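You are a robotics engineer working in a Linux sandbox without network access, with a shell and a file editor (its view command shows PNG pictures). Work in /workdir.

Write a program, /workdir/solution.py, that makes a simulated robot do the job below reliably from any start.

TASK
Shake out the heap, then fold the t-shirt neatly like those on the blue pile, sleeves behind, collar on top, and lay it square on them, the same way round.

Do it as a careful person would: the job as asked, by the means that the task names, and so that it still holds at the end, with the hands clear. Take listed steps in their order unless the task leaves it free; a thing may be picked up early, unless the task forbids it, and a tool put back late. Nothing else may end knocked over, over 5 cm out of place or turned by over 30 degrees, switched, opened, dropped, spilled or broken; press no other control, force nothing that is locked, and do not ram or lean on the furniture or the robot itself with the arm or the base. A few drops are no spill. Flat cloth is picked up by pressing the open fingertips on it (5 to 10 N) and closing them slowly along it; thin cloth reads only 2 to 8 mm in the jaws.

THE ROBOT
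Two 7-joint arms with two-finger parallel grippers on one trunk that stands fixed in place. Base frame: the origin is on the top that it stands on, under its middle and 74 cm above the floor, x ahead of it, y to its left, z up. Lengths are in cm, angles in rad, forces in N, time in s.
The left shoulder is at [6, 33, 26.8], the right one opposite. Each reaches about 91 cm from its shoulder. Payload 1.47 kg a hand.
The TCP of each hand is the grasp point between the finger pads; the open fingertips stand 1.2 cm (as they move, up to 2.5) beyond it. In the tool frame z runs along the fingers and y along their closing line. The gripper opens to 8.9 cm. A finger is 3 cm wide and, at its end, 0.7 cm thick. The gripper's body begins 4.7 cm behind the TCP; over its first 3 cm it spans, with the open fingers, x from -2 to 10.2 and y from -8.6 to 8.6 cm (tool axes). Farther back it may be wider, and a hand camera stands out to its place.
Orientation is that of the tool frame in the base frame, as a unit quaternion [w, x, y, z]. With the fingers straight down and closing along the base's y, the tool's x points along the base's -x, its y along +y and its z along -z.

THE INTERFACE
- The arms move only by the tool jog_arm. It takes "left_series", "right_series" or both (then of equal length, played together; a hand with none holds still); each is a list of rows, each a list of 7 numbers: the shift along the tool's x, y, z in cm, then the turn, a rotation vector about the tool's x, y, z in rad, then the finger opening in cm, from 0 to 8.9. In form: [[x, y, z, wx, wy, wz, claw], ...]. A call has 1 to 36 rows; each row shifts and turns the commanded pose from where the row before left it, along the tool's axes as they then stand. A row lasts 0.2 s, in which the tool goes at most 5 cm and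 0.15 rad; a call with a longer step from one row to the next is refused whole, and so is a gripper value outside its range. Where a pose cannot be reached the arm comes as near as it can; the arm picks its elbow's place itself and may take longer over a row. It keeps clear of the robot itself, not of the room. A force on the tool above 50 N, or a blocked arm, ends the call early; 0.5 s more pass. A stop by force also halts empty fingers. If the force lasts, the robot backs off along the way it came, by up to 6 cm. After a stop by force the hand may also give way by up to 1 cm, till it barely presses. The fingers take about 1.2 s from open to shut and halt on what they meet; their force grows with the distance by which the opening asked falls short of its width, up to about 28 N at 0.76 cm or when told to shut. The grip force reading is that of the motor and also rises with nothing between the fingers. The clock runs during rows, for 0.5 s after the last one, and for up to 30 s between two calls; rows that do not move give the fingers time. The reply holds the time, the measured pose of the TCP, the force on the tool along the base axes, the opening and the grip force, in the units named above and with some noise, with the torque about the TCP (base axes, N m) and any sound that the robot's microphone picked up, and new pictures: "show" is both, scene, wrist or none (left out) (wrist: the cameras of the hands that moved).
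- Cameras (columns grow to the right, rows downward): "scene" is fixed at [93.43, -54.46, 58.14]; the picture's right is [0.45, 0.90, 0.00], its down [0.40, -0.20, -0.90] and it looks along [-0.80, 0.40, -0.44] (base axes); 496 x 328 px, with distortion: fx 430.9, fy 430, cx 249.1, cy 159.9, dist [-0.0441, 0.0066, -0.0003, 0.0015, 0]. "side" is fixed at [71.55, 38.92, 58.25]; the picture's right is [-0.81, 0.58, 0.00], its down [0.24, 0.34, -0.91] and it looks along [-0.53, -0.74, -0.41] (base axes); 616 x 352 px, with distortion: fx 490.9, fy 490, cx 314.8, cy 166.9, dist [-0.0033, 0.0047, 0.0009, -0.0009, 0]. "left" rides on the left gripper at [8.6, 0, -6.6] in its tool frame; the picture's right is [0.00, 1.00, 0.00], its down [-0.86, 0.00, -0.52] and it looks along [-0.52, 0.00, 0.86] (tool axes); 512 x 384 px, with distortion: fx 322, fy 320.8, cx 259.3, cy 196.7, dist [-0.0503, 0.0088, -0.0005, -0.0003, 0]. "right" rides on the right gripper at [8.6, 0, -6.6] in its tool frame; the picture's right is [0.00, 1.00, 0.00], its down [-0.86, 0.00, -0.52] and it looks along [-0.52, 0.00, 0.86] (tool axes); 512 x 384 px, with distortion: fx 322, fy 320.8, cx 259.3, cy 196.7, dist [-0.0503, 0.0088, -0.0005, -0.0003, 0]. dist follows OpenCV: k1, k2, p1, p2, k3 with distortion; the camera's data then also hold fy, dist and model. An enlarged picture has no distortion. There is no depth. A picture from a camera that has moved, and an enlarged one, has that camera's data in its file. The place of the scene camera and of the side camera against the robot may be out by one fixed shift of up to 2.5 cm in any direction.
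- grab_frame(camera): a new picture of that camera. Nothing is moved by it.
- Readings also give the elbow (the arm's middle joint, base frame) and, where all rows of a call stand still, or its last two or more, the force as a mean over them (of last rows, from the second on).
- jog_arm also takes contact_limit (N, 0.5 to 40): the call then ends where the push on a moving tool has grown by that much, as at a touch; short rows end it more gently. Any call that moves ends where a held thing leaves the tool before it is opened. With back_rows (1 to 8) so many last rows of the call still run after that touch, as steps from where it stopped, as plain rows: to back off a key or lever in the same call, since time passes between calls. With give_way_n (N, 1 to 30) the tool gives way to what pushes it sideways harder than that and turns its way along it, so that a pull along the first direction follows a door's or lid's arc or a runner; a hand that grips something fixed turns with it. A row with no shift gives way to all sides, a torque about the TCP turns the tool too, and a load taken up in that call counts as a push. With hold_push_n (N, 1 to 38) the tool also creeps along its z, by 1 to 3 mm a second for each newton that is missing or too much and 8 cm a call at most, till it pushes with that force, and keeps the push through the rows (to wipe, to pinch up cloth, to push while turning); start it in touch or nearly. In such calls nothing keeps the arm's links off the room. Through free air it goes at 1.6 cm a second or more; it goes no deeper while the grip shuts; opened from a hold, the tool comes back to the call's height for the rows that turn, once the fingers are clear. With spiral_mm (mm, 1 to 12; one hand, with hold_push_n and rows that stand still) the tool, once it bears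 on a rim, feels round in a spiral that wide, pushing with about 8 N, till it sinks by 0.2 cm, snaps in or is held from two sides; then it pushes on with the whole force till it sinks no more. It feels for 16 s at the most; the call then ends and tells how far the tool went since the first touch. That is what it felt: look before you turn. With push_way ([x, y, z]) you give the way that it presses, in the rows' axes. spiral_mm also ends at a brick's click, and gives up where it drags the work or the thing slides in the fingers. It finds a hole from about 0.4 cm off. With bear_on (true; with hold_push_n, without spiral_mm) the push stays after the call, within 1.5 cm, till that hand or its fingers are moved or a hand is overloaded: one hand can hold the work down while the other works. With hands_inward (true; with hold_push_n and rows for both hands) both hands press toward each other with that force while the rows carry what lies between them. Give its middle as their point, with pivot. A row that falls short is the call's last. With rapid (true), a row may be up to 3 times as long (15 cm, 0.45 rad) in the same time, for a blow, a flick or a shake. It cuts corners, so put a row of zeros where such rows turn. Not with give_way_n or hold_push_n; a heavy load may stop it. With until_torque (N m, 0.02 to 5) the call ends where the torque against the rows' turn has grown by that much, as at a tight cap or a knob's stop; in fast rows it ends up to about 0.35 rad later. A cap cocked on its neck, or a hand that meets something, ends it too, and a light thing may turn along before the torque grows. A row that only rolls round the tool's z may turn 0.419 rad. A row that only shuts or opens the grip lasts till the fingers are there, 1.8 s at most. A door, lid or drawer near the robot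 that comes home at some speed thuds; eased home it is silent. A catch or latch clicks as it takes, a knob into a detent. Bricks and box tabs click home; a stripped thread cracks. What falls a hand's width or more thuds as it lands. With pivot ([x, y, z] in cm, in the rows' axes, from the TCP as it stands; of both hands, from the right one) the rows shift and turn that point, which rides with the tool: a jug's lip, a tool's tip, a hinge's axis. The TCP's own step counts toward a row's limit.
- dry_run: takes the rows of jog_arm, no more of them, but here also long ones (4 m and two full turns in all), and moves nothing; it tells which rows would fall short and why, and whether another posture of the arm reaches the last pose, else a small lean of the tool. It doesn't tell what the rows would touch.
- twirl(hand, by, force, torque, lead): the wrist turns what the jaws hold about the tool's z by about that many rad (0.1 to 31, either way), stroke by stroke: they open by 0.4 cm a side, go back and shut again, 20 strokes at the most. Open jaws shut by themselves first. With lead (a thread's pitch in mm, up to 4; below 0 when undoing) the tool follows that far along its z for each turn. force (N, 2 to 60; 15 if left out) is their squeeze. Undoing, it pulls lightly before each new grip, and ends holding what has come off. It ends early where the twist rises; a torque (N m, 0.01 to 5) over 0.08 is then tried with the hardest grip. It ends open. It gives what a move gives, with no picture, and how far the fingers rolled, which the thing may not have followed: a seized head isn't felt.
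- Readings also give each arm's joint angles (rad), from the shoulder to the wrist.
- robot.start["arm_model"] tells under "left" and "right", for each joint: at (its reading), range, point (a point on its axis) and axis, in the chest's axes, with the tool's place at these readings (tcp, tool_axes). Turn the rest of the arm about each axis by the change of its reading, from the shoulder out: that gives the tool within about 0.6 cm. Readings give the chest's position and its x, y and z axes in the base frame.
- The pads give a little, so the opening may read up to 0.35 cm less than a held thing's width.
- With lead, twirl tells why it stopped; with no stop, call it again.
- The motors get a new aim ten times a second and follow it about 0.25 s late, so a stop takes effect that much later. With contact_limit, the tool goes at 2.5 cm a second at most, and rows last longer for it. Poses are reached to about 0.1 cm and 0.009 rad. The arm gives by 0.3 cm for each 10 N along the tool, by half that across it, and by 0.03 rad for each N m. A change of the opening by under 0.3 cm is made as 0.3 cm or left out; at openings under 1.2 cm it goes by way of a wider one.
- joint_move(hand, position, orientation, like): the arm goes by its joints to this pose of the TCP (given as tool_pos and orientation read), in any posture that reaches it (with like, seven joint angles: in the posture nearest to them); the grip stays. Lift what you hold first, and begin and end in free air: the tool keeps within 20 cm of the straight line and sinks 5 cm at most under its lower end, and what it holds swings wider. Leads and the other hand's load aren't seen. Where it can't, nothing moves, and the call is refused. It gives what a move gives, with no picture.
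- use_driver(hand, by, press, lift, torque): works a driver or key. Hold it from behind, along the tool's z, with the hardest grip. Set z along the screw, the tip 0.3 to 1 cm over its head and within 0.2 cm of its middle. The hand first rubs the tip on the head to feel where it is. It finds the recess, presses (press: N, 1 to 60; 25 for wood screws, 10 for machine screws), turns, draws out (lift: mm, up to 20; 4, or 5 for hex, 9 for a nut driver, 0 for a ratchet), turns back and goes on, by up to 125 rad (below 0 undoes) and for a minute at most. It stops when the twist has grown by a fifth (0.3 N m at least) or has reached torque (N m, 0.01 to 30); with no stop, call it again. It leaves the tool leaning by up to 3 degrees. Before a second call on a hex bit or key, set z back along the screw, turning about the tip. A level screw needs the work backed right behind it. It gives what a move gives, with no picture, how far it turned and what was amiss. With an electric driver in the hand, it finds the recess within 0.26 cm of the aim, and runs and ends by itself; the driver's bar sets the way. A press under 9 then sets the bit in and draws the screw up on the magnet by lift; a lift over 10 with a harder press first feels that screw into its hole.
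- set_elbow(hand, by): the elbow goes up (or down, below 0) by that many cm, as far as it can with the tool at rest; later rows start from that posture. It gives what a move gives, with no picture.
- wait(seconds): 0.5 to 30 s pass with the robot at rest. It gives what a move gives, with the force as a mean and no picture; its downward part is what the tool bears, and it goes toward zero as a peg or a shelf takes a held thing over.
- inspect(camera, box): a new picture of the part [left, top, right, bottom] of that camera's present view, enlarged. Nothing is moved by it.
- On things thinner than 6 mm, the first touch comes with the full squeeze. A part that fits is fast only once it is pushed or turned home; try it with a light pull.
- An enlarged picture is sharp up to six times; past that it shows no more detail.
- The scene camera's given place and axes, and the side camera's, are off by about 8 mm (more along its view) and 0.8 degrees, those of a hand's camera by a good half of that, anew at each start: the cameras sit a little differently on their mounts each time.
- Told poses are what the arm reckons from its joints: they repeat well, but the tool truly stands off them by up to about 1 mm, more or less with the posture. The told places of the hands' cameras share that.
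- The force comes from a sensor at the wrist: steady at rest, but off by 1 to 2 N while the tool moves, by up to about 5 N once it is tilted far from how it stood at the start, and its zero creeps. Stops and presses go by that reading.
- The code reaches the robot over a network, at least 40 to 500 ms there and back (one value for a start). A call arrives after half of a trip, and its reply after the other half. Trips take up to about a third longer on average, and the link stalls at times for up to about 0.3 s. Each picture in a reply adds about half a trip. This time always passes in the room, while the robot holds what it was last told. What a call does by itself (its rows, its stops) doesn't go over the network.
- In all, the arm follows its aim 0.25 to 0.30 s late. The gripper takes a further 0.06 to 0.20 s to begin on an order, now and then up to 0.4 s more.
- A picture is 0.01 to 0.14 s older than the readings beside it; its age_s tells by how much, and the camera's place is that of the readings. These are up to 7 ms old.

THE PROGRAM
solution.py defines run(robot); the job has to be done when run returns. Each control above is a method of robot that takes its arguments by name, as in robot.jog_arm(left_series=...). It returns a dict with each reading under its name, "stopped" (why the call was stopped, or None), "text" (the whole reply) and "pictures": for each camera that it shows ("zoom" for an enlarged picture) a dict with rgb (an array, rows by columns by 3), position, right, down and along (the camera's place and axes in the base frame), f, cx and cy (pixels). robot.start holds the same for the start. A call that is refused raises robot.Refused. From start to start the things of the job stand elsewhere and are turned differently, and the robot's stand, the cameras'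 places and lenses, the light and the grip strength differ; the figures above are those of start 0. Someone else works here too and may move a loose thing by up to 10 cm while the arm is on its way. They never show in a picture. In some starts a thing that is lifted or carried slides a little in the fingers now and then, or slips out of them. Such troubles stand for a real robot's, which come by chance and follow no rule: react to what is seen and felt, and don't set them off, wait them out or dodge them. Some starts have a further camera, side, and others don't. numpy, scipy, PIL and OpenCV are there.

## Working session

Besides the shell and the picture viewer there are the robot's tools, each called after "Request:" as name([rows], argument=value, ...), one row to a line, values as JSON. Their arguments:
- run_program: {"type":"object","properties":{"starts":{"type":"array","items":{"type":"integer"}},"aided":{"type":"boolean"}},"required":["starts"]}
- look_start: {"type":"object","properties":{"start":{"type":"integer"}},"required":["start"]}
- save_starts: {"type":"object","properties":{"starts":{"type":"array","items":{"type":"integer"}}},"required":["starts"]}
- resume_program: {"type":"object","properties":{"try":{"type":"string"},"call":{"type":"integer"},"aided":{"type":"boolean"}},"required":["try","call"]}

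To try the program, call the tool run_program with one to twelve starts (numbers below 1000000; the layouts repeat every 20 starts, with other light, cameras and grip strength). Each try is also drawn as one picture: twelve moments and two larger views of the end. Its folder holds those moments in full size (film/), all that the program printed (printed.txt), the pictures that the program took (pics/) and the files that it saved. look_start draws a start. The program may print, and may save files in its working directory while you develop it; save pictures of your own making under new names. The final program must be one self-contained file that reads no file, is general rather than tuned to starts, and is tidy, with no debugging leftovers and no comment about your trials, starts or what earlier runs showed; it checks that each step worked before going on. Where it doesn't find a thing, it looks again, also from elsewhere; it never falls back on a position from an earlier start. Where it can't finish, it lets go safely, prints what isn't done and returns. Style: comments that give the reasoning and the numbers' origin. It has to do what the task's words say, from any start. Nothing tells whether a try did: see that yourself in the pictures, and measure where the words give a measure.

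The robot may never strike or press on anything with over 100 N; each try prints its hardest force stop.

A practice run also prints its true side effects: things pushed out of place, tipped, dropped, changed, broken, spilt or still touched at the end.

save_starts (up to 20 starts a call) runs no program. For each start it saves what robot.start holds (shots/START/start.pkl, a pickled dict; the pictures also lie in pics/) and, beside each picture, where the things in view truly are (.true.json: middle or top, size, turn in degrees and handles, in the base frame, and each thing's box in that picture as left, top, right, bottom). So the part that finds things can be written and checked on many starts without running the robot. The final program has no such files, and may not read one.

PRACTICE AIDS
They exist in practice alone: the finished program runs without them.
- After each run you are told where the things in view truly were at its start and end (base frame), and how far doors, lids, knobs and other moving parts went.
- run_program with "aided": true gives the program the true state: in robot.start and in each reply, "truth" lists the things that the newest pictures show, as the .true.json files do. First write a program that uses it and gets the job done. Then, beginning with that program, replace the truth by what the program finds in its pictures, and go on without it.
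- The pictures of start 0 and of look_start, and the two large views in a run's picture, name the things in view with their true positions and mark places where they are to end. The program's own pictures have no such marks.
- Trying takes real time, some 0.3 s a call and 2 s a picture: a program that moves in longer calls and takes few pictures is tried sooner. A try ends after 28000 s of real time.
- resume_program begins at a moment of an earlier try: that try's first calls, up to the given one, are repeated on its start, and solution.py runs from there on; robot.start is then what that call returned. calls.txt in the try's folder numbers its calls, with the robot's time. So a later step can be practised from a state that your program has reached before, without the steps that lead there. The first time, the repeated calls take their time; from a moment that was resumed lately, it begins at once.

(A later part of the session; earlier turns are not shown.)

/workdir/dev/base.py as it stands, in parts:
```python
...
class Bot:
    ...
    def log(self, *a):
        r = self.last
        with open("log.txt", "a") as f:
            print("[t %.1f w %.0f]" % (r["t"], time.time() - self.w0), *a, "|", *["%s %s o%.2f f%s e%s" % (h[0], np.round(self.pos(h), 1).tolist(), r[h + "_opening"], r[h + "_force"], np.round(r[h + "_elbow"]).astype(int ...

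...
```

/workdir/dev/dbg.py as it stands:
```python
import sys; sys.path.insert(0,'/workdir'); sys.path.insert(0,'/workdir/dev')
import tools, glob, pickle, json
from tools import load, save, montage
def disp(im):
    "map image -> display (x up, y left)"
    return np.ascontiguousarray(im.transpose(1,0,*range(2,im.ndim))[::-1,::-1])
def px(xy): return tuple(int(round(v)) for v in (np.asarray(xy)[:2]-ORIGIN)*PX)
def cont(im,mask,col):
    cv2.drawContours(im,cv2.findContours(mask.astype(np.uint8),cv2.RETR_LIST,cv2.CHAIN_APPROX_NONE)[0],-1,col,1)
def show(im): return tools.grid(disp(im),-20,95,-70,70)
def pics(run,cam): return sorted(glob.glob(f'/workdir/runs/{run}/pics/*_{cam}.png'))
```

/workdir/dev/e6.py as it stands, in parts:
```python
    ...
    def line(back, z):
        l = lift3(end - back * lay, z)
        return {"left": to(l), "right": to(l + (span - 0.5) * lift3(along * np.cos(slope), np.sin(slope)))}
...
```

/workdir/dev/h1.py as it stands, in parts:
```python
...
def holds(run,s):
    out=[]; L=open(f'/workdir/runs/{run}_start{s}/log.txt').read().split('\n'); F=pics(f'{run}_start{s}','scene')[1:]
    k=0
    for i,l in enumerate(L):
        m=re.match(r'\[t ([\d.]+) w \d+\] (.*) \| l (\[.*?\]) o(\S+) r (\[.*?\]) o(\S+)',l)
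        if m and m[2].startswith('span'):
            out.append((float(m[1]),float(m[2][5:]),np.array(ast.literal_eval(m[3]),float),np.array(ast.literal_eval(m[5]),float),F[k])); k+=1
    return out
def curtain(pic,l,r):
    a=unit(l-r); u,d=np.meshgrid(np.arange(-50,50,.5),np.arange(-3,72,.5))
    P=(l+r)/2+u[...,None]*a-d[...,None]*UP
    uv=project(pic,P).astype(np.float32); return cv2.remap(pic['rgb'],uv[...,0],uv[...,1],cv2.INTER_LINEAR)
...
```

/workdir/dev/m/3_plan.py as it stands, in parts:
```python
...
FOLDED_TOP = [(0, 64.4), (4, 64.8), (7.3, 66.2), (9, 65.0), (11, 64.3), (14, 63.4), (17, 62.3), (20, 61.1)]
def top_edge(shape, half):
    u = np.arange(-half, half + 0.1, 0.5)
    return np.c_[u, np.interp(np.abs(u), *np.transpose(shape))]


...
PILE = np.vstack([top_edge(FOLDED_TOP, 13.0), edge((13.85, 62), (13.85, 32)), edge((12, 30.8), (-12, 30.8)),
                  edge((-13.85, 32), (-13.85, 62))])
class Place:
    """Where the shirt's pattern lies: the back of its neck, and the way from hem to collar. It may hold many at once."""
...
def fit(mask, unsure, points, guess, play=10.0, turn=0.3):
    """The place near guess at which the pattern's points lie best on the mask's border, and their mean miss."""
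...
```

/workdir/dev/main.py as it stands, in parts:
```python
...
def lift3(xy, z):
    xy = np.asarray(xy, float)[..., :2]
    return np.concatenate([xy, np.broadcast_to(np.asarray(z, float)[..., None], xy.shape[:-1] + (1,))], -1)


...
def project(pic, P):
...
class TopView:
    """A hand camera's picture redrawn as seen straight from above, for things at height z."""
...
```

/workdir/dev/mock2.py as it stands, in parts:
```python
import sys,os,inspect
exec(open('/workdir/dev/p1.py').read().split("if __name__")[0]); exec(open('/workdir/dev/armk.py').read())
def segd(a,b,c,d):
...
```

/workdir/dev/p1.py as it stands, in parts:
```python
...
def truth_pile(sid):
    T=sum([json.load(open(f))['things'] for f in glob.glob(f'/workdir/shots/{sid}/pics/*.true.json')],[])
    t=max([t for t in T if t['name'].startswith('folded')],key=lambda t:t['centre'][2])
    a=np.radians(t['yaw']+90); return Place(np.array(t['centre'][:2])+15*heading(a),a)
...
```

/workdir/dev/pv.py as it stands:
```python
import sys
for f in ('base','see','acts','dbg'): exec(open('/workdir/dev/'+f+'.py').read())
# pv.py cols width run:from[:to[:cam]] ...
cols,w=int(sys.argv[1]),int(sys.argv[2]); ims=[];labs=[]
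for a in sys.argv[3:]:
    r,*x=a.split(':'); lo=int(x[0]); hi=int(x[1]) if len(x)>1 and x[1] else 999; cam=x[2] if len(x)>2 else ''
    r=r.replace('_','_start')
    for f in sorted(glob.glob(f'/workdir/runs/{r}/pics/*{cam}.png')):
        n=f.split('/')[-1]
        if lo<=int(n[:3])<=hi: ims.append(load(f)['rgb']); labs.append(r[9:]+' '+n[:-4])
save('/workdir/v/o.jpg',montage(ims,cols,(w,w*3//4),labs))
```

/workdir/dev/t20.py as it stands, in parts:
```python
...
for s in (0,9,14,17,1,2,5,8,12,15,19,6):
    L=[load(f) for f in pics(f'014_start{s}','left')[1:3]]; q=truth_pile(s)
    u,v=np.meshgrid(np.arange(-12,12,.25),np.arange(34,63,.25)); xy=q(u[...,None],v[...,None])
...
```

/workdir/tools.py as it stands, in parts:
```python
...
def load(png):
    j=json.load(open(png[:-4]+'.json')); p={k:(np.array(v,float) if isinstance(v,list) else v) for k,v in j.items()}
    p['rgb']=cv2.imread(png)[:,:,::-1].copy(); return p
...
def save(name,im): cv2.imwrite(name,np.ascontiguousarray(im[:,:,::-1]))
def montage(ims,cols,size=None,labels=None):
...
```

View /workdir/v/o.jpg

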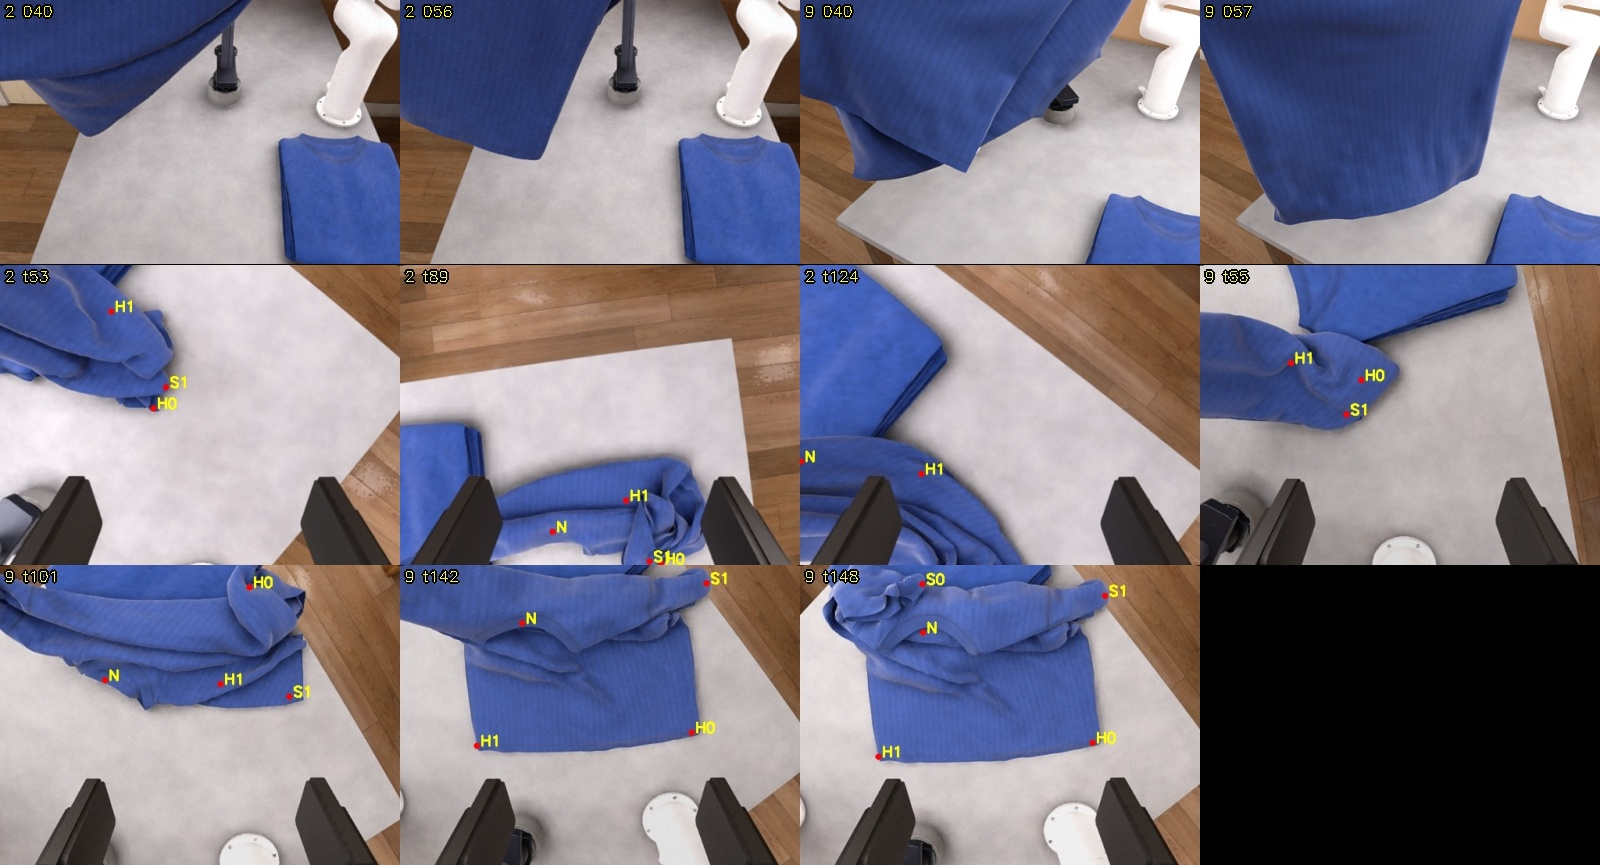

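```bash
cd /workdir/dev; cat h1.py; T=1 P=1 ../lg 017 2 | grep -E "^(76|89|110|124) "; T=1 P=1 ../lg 017 9 | grep -E "^(84|101|128|141|147) "
```

```text
exec(open('/workdir/dev/main.py').read()); exec(open('/workdir/dev/dbg.py').read())
import re,ast
def holds(run,s):
    out=[]; L=open(f'/workdir/runs/{run}_start{s}/log.txt').read().split('\n'); F=pics(f'{run}_start{s}','scene')[1:]
    k=0
    for i,l in enumerate(L):
        m=re.match(r'\[t ([\d.]+) w \d+\] (.*) \| l (\[.*?\]) o(\S+) r (\[.*?\]) o(\S+)',l)
        if m and m[2].startswith('span'):
            out.append((float(m[1]),float(m[2][5:]),np.array(ast.literal_eval(m[3]),float),np.array(ast.literal_eval(m[5]),float),F[k])); k+=1
    return out
def curtain(pic,l,r):
    a=unit(l-r); u,d=np.meshgrid(np.arange(-50,50,.5),np.arange(-3,72,.5))
    P=(l+r)/2+u[...,None]*a-d[...,None]*UP
    uv=project(pic,P).astype(np.float32); return cv2.remap(pic['rgb'],uv[...,0],uv[...,1],cv2.INTER_LINEAR)
if __name__=='__main__':
    ims=[];labs=[]
    for s in sys.argv[2:]:
        for t,span,l,r,f in holds(sys.argv[1],s):
            im=curtain(load(f),l,r)
            for d in (20,40,50,60): cv2.line(im,(0,2*(d+3)),(10,2*(d+3)),(255,255,0),1); cv2.line(im,(190,2*(d+3)),(200,2*(d+3)),(255,255,0),1)
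            for sg in (1,-1): cv2.circle(im,(int(100+sg*span),6),3,(255,0,0),-1)
            ims.append(im); labs.append(f'{s} t{t:.0f} {span:.0f}')
    save('/workdir/v/o.jpg',montage(ims,10,(200,150),labs))
76 - hold_out | l [31,12,62] o0.43 r [32,-50,62] o0.35
89 T r [[20.1,-19.2,2.7],[32.5,-14.3,0.5],[30.4,20.9,16.0],[22.9,-16.6,6.1]] [28.2,1.1,0.3] 0.23 18.2 | l [31,22,19] o0.43 r [45,-11,40] o8.87
89 hem? 13.5 0.0 | l [31,22,19] o0.43 r [45,-11,40] o8.87
89 corner right [48. -19.7] [38.8 -26.2] [37.2 -24.8] | l [31,22,19] o0.43 r [45,-11,40] o8.87
110 - hold_out | l [31,9,62] o0.41 r [31,-47,62] o0.43
124 T r [[22.5,-23.9,2.7],[31.5,4.1,0.2],[23.5,20.9,38.2],[19.8,-15.6,0.3]] [25.7,17.9,9.2] 0.23 40.7 | l [25,21,41] o0.35 r [45,-3,34] o8.87
124 corner right [48. -1.] [34.5 8.5] [33. 7.] | l [25,21,41] o0.35 r [45,-3,34] o8.87
84 - hold_out | l [30,0,62] o0.48 r [30,-65,62] o0.51
101 T r [[57.1,-20.3,7.3],[40.9,-19.5,0.2],[50.4,17.5,16.2],[41.4,-33.4,0.1]] [37.0,1.4,4.1] 0.29 18.5 | l [49,19,19] o0.45 r [33,-18,40] o8.88
101 hem? 15.25 0.0 | l [49,19,19] o0.45 r [33,-18,40] o8.88
101 corner right [35. -25.6] [41. -35.2] [42.2 -33.2] | l [49,19,19] o0.45 r [33,-18,40] o8.88
128 - hold_out | l [31,0,62] o0.45 r [30,-65,62] o0.45
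141 T r [[25.3,-35.2,0.2],[19.3,8.9,0.2],[48.7,15.8,26.4],[54.3,-34.5,-0.4]] [43.3,-2.1,6.3] 0.44 28.8 | l [48,17,29] o0.45 r [30,-16,41] o8.88
141 hem? 19.5 0.0 | l [48,17,29] o0.45 r [30,-16,41] o8.88
147 T r [[25.3,-35.2,0.2],[19.3,8.9,0.2],[51.0,-2.3,8.2],[54.2,-34.5,-0.4]] [43.9,-2.1,6.4] 0.45 12.0 | l [52,22,36] o8.85 r [31,-16,41] o8.88
147 Starting again: no level place to pinch the edge | l [52,22,36] o8.85 r [31,-16,41] o8.88
```

```bash
cd /workdir/dev; cat > h2.py <<'E'
exec(open('/workdir/dev/h1.py').read().split("if __name__")[0])
ims=[];labs=[]
for a in sys.argv[1:]:
    run,s=a.split(':')
    for t,span,l,r,f in holds(run,s):
        im=cv2.resize(curtain(load(f),l,r),(400,300))
        for d in (20,30,40,50,60): cv2.line(im,(0,4*(d+3)),(400,4*(d+3)),(255,255,0),1)
        for sg in (1,-1): cv2.circle(im,(int(200+2*sg*span),12),5,(255,0,0),-1)
        ims.append(im); labs.append(f'{a} t{t:.0f} {span:.0f}')
save('/workdir/v/o.jpg',montage(ims,5,(320,240),labs))
E
python3 h2.py 016:2 016:12 016:9 016:0 017:2 017:9
```

```text
(no output)
```

View /workdir/v/o.jpg

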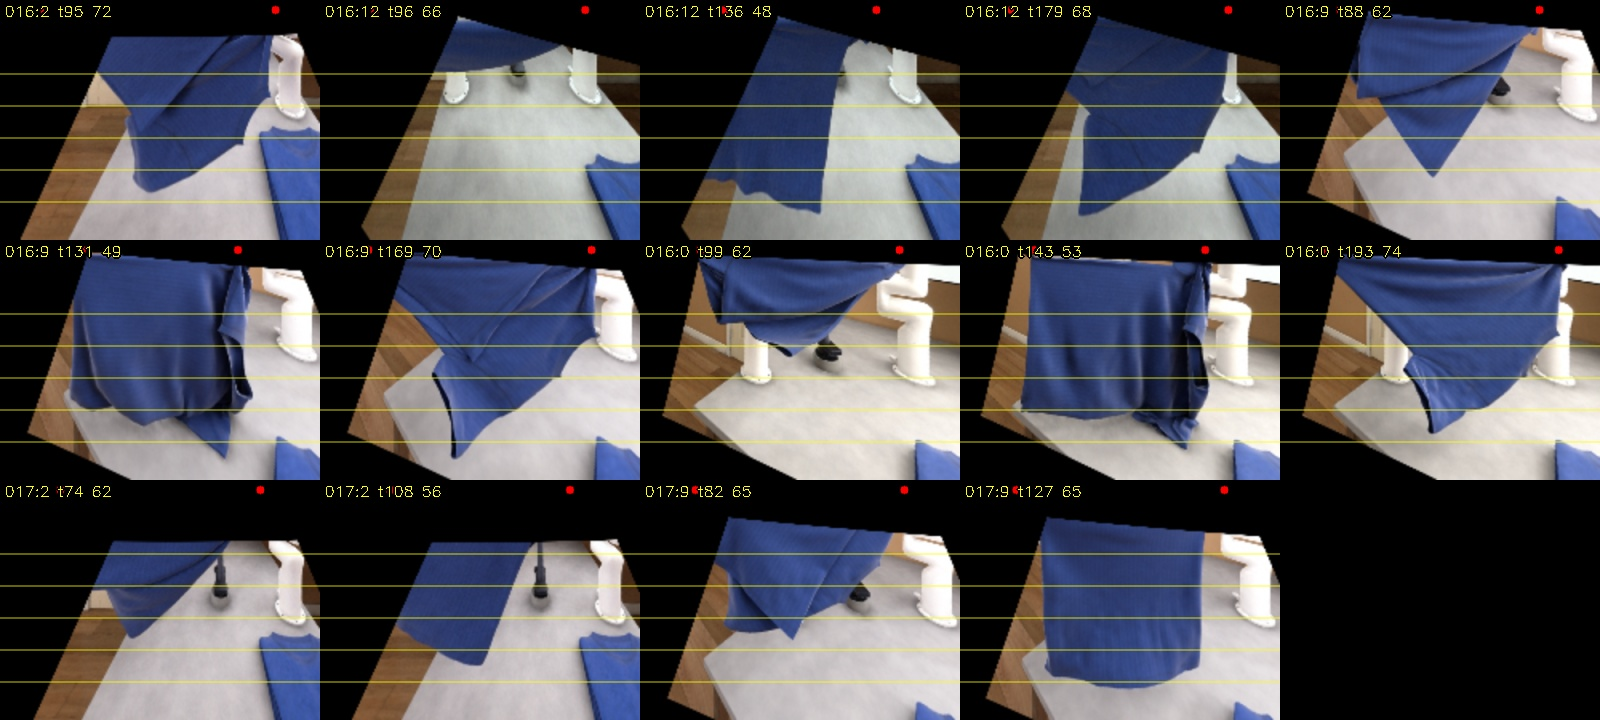

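```bash
cd /workdir; ls runs | tr '\n' ' '; cat dev/dbg.py; cat dev/t9.py | head -40; grep -l "crossed\|cross" runs/*/log.txt | tr '\n' ' '
```

```text
002_start1 003_start1 003_start2 003_start3 003_start5 003_start6 003_start7 004_start0 004_start1 004_start12 004_start14 004_start15 004_start17 004_start19 004_start2 004_start4 004_start5 004_start8 004_start9 005_start0 005_start1 005_start12 005_start2 005_start5 005_start9 006_start9 007_start0 007_start1 007_start5 007_start9 008_start12 008_start8 008_start9 009_start12 009_start8 009_start9 010_start0 010_start1 010_start12 010_start14 010_start15 010_start17 010_start19 010_start2 010_start5 010_start6 010_start8 010_start9 011_start5 012_start12 013_start5 014_start0 014_start1 014_start12 014_start14 014_start15 014_start17 014_start19 014_start2 014_start5 014_start6 014_start8 014_start9 016_start0 016_start12 016_start2 016_start9 017_start2 017_start9 import sys; sys.path.insert(0,'/workdir'); sys.path.insert(0,'/workdir/dev')
import tools, glob, pickle, json
from tools import load, save, montage
def disp(im):
    "map image -> display (x up, y left)"
    return np.ascontiguousarray(im.transpose(1,0,*range(2,im.ndim))[::-1,::-1])
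def px(xy): return tuple(int(round(v)) for v in (np.asarray(xy)[:2]-ORIGIN)*PX)
def cont(im,mask,col):
    cv2.drawContours(im,cv2.findContours(mask.astype(np.uint8),cv2.RETR_LIST,cv2.CHAIN_APPROX_NONE)[0],-1,col,1)
def show(im): return tools.grid(disp(im),-20,95,-70,70)
def pics(run,cam): return sorted(glob.glob(f'/workdir/runs/{run}/pics/*_{cam}.png'))
for f in ('base','see','acts','dbg'): exec(open(f+'.py').read())
def pv(pic,c,yaw,z,half=26,s=12):
    q=Pose2(c,np.radians(yaw+90)); t=(np.arange(2*half*s)+.5)/s-half
    U,V=np.meshgrid(t,-t); P=q.origin+U[...,None]*q.across+V[...,None]*q.up
    uv=project(pic,lift3(P,z)).astype(np.float32); im=cv2.remap(pic['rgb'],uv[...,0],uv[...,1],cv2.INTER_CUBIC)
    k=lambda u,v:(int((u+half)*s),int((half-v)*s))
    cv2.rectangle(im,k(-14.3,18.6),k(14.3,-18.6),(255,255,0),1); cv2.rectangle(im,k(-16.8,21.1),k(16.8,-21.1),(255,0,0),1)
    return im
if __name__=='__main__':
    a=pv(load('../runs/013_start5/pics/092_left.png'),(36.1,28.3),94,5.5)
    b=pv(load(pics('010_start5','left')[1]),(36.1,28.3),94,3.5)
    c=cv2.resize(load('../runs/013_start5/pics/093_scene.png')['rgb'][120:328,290:496],(624,624),interpolation=cv2.INTER_CUBIC)
    save('../v/o.jpg',montage([a,b,c],3,(540,540)))
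runs/010_start0/log.txt runs/010_start12/log.txt runs/010_start15/log.txt runs/010_start19/log.txt runs/010_start6/log.txt runs/013_start5/log.txt 
```

```bash
cd /workdir; ./lg 013 5; ls runs/013_start5/pics | grep png | tr '\n' ' '; grep -h "crossed" runs/010*/log.txt | cut -c1-120; cd dev; python3 pv.py 4 400 013_5:40::left
```

```text
== 5
131 spread;131 look scene {'own_corners': [[80.4,12.0,1.4],[79.8,-36.3,1.5],[31.9,-42.6,-0.4],[30.2,8.3,1.3]],'neck': [20.7,-13.5,0.3],'lies_open': 0.84,'top_z': 3.6};134 released;139 look left {'own_corners': [[71.4,3.7,-23.2],[69.4,-39.5,-21.1],[32.5,-42.7,-1.6],[33.7,8.3,1.2]],'neck': [22.6,-13.3,0.3],'lies_open': 0.62,'top_z': 3.3};152 pinched;157 STOP;157 stretched 43.4;162 ridge;162 look scene {'own_corners': [[20.5,14.5,5.9],[25.0,-30.8,9.8],[18.9,-26.9,17.4],[16.4,18.8,20.8]],'neck': [16.9,-4.2,10.1],'lies_open': 0.15,'top_z': 41.0};168 crossed;170 released;174 look left {'own_corners': [[23.4,13.0,1.0],[32.3,-30.2,0.1],[34.1,-26.1,1.3],[34.0,14.9,5.1]],'neck': [24.8,-4.7,0.4],'lies_open': 0.44,'top_z': 6.9};174 uv [[17.7,65.4],[-25.5,56.5],[-21.4,54.7],[19.6,54.8]] hem 58.8 fold 31.9;182 pinched;187 J lifted;187 look scene {'own_corners': [[25.7,-6.3,21.3],[31.6,-4.6,43.0],[35.0,-8.4,35.6],[39.2,-0.9,6.2]],'neck': [24.6,-2.8,41.4],'lies_open': 0.08,'top_z': 56.2};192 J over;192 look scene {'own_corners': [[21.4,19.6,22.1],[28.1,21.8,43.5],[31.2,18.9,35.7],[33.7,26.0,6.9]],'neck': [20.7,22.7,42.6],'lies_open': 0.08,'top_z': 56.9};196 J turn;196 look scene {'own_corners': [[19.2,34.4,4.5],[25.7,44.8,21.1],[28.2,42.2,12.8],[33.5,26.3,4.0]],'neck': [18.6,46.7,21.0],'lies_open': 0.19,'top_z': 33.5};200 J laid;200 look scene {'own_corners': [[19.1,34.3,4.1],[27.0,25.3,4.9],[29.4,35.0,4.8],[33.5,26.3,4.0]],'neck': [19.8,27.5,4.4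],'lies_open': 0.26,'top_z': 8.1};211 look left {'own_corners': [[19.1,34.3,4.1],[27.0,25.4,4.8],[29.3,35.1,4.8],[33.5,26.3,4.0]],'neck': [19.7,27.5,4.4],'lies_open': 0.27,'top_z': 8.0};211 look scene {'own_corners': [[19.1,34.3,4.1],[27.0,25.4,4.8],[29.3,35.1,4.8],[33.5,26.3,4.0]],'neck': [19.7,27.5,4.4],'lies_open': 0.27,'top_z': 8.0};
060_scene.png 064_left.png 072_scene.png 077_left.png 082_scene.png 084_scene.png 086_scene.png 088_scene.png 092_left.png 093_scene.png [t 103.8 w 948] crossed | l [27.6, 9.8, 3.5] o0.41 f[0.2, 0.0, 0.1] e[2, 25, 55] r [25.0, -20.0, 3.7] o0.65 f[2.1, -0.7,
[t 116.7 w 638] crossed | l [18.8, 12.7, 3.5] o0.00 f[-0.1, 0.0, 0.0] e[8, 40, 56] r [31.7, -36.1, 3.5] o0.00 f[0.1, 0.1
```

View /workdir/v/o.jpg

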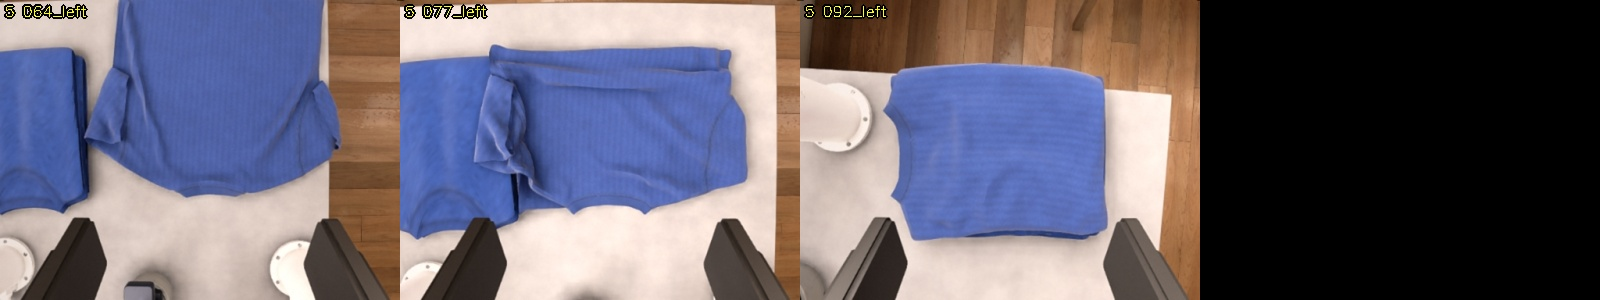

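```bash
cd /workdir/dev; cat > c1.py <<'E'
exec(open('/workdir/dev/p1.py').read().split("if __name__")[0])
def patch(pic,q,z,s=8):
    u,v=np.meshgrid(np.arange(-13,13,1/s),np.arange(68,52,-1/s))
    uv=project(pic,lift3(q(u[...,None],v[...,None]),z)).astype(np.float32)
    return cv2.remap(pic['rgb'],uv[...,0],uv[...,1],cv2.INTER_LINEAR)
def samples():
    S=[]
    for run in ['016_start2','016_start12','016_start9','016_start0']+[f'014_start{s}' for s in (1,5,6,8,14,15,17,19)]:
        for f in pics(run,'left')[2:4]:
            v=TopView(load(f),3.9); q,m=fit(v.blue,~v.seen,PILE,truth_pile(int(run.split('start')[1])),3,.1)
            if m<0.8: S.append((run[2:]+' +',load(f),q,3.9)); break
    for f,n,z in (('064',(22.6,-13.3),.4),('077',(24.8,-4.7),.6),('092',(19.7,27.5),4.6)):
        p=load(f'/workdir/runs/013_start5/pics/{f}_left.png'); v=TopView(p,z)
        q,m=fit(v.blue,~v.seen,top_edge(FOLDED_TOP,12),Place(n,np.pi+.05),2,.2); S.append((f+' -',p,q,z))
    return S
if __name__=='__main__':
    ims=[];labs=[]
    for lab,p,q,z in samples():
        c=patch(p,q,z); f=c.astype(np.float32); b=np.log(f[...,2]+5); d=cv2.GaussianBlur(b,(0,0),1.5)-cv2.GaussianBlur(b,(0,0),8)
        ims.append(np.vstack([c,np.repeat(np.clip(128+1500*d,0,255)[...,None],3,2).astype(np.uint8)])); labs.append(lab)
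    save('/workdir/v/o.jpg',montage(ims,8,(208,256),labs))
E
python3 c1.py
```

```text
(no output)
```

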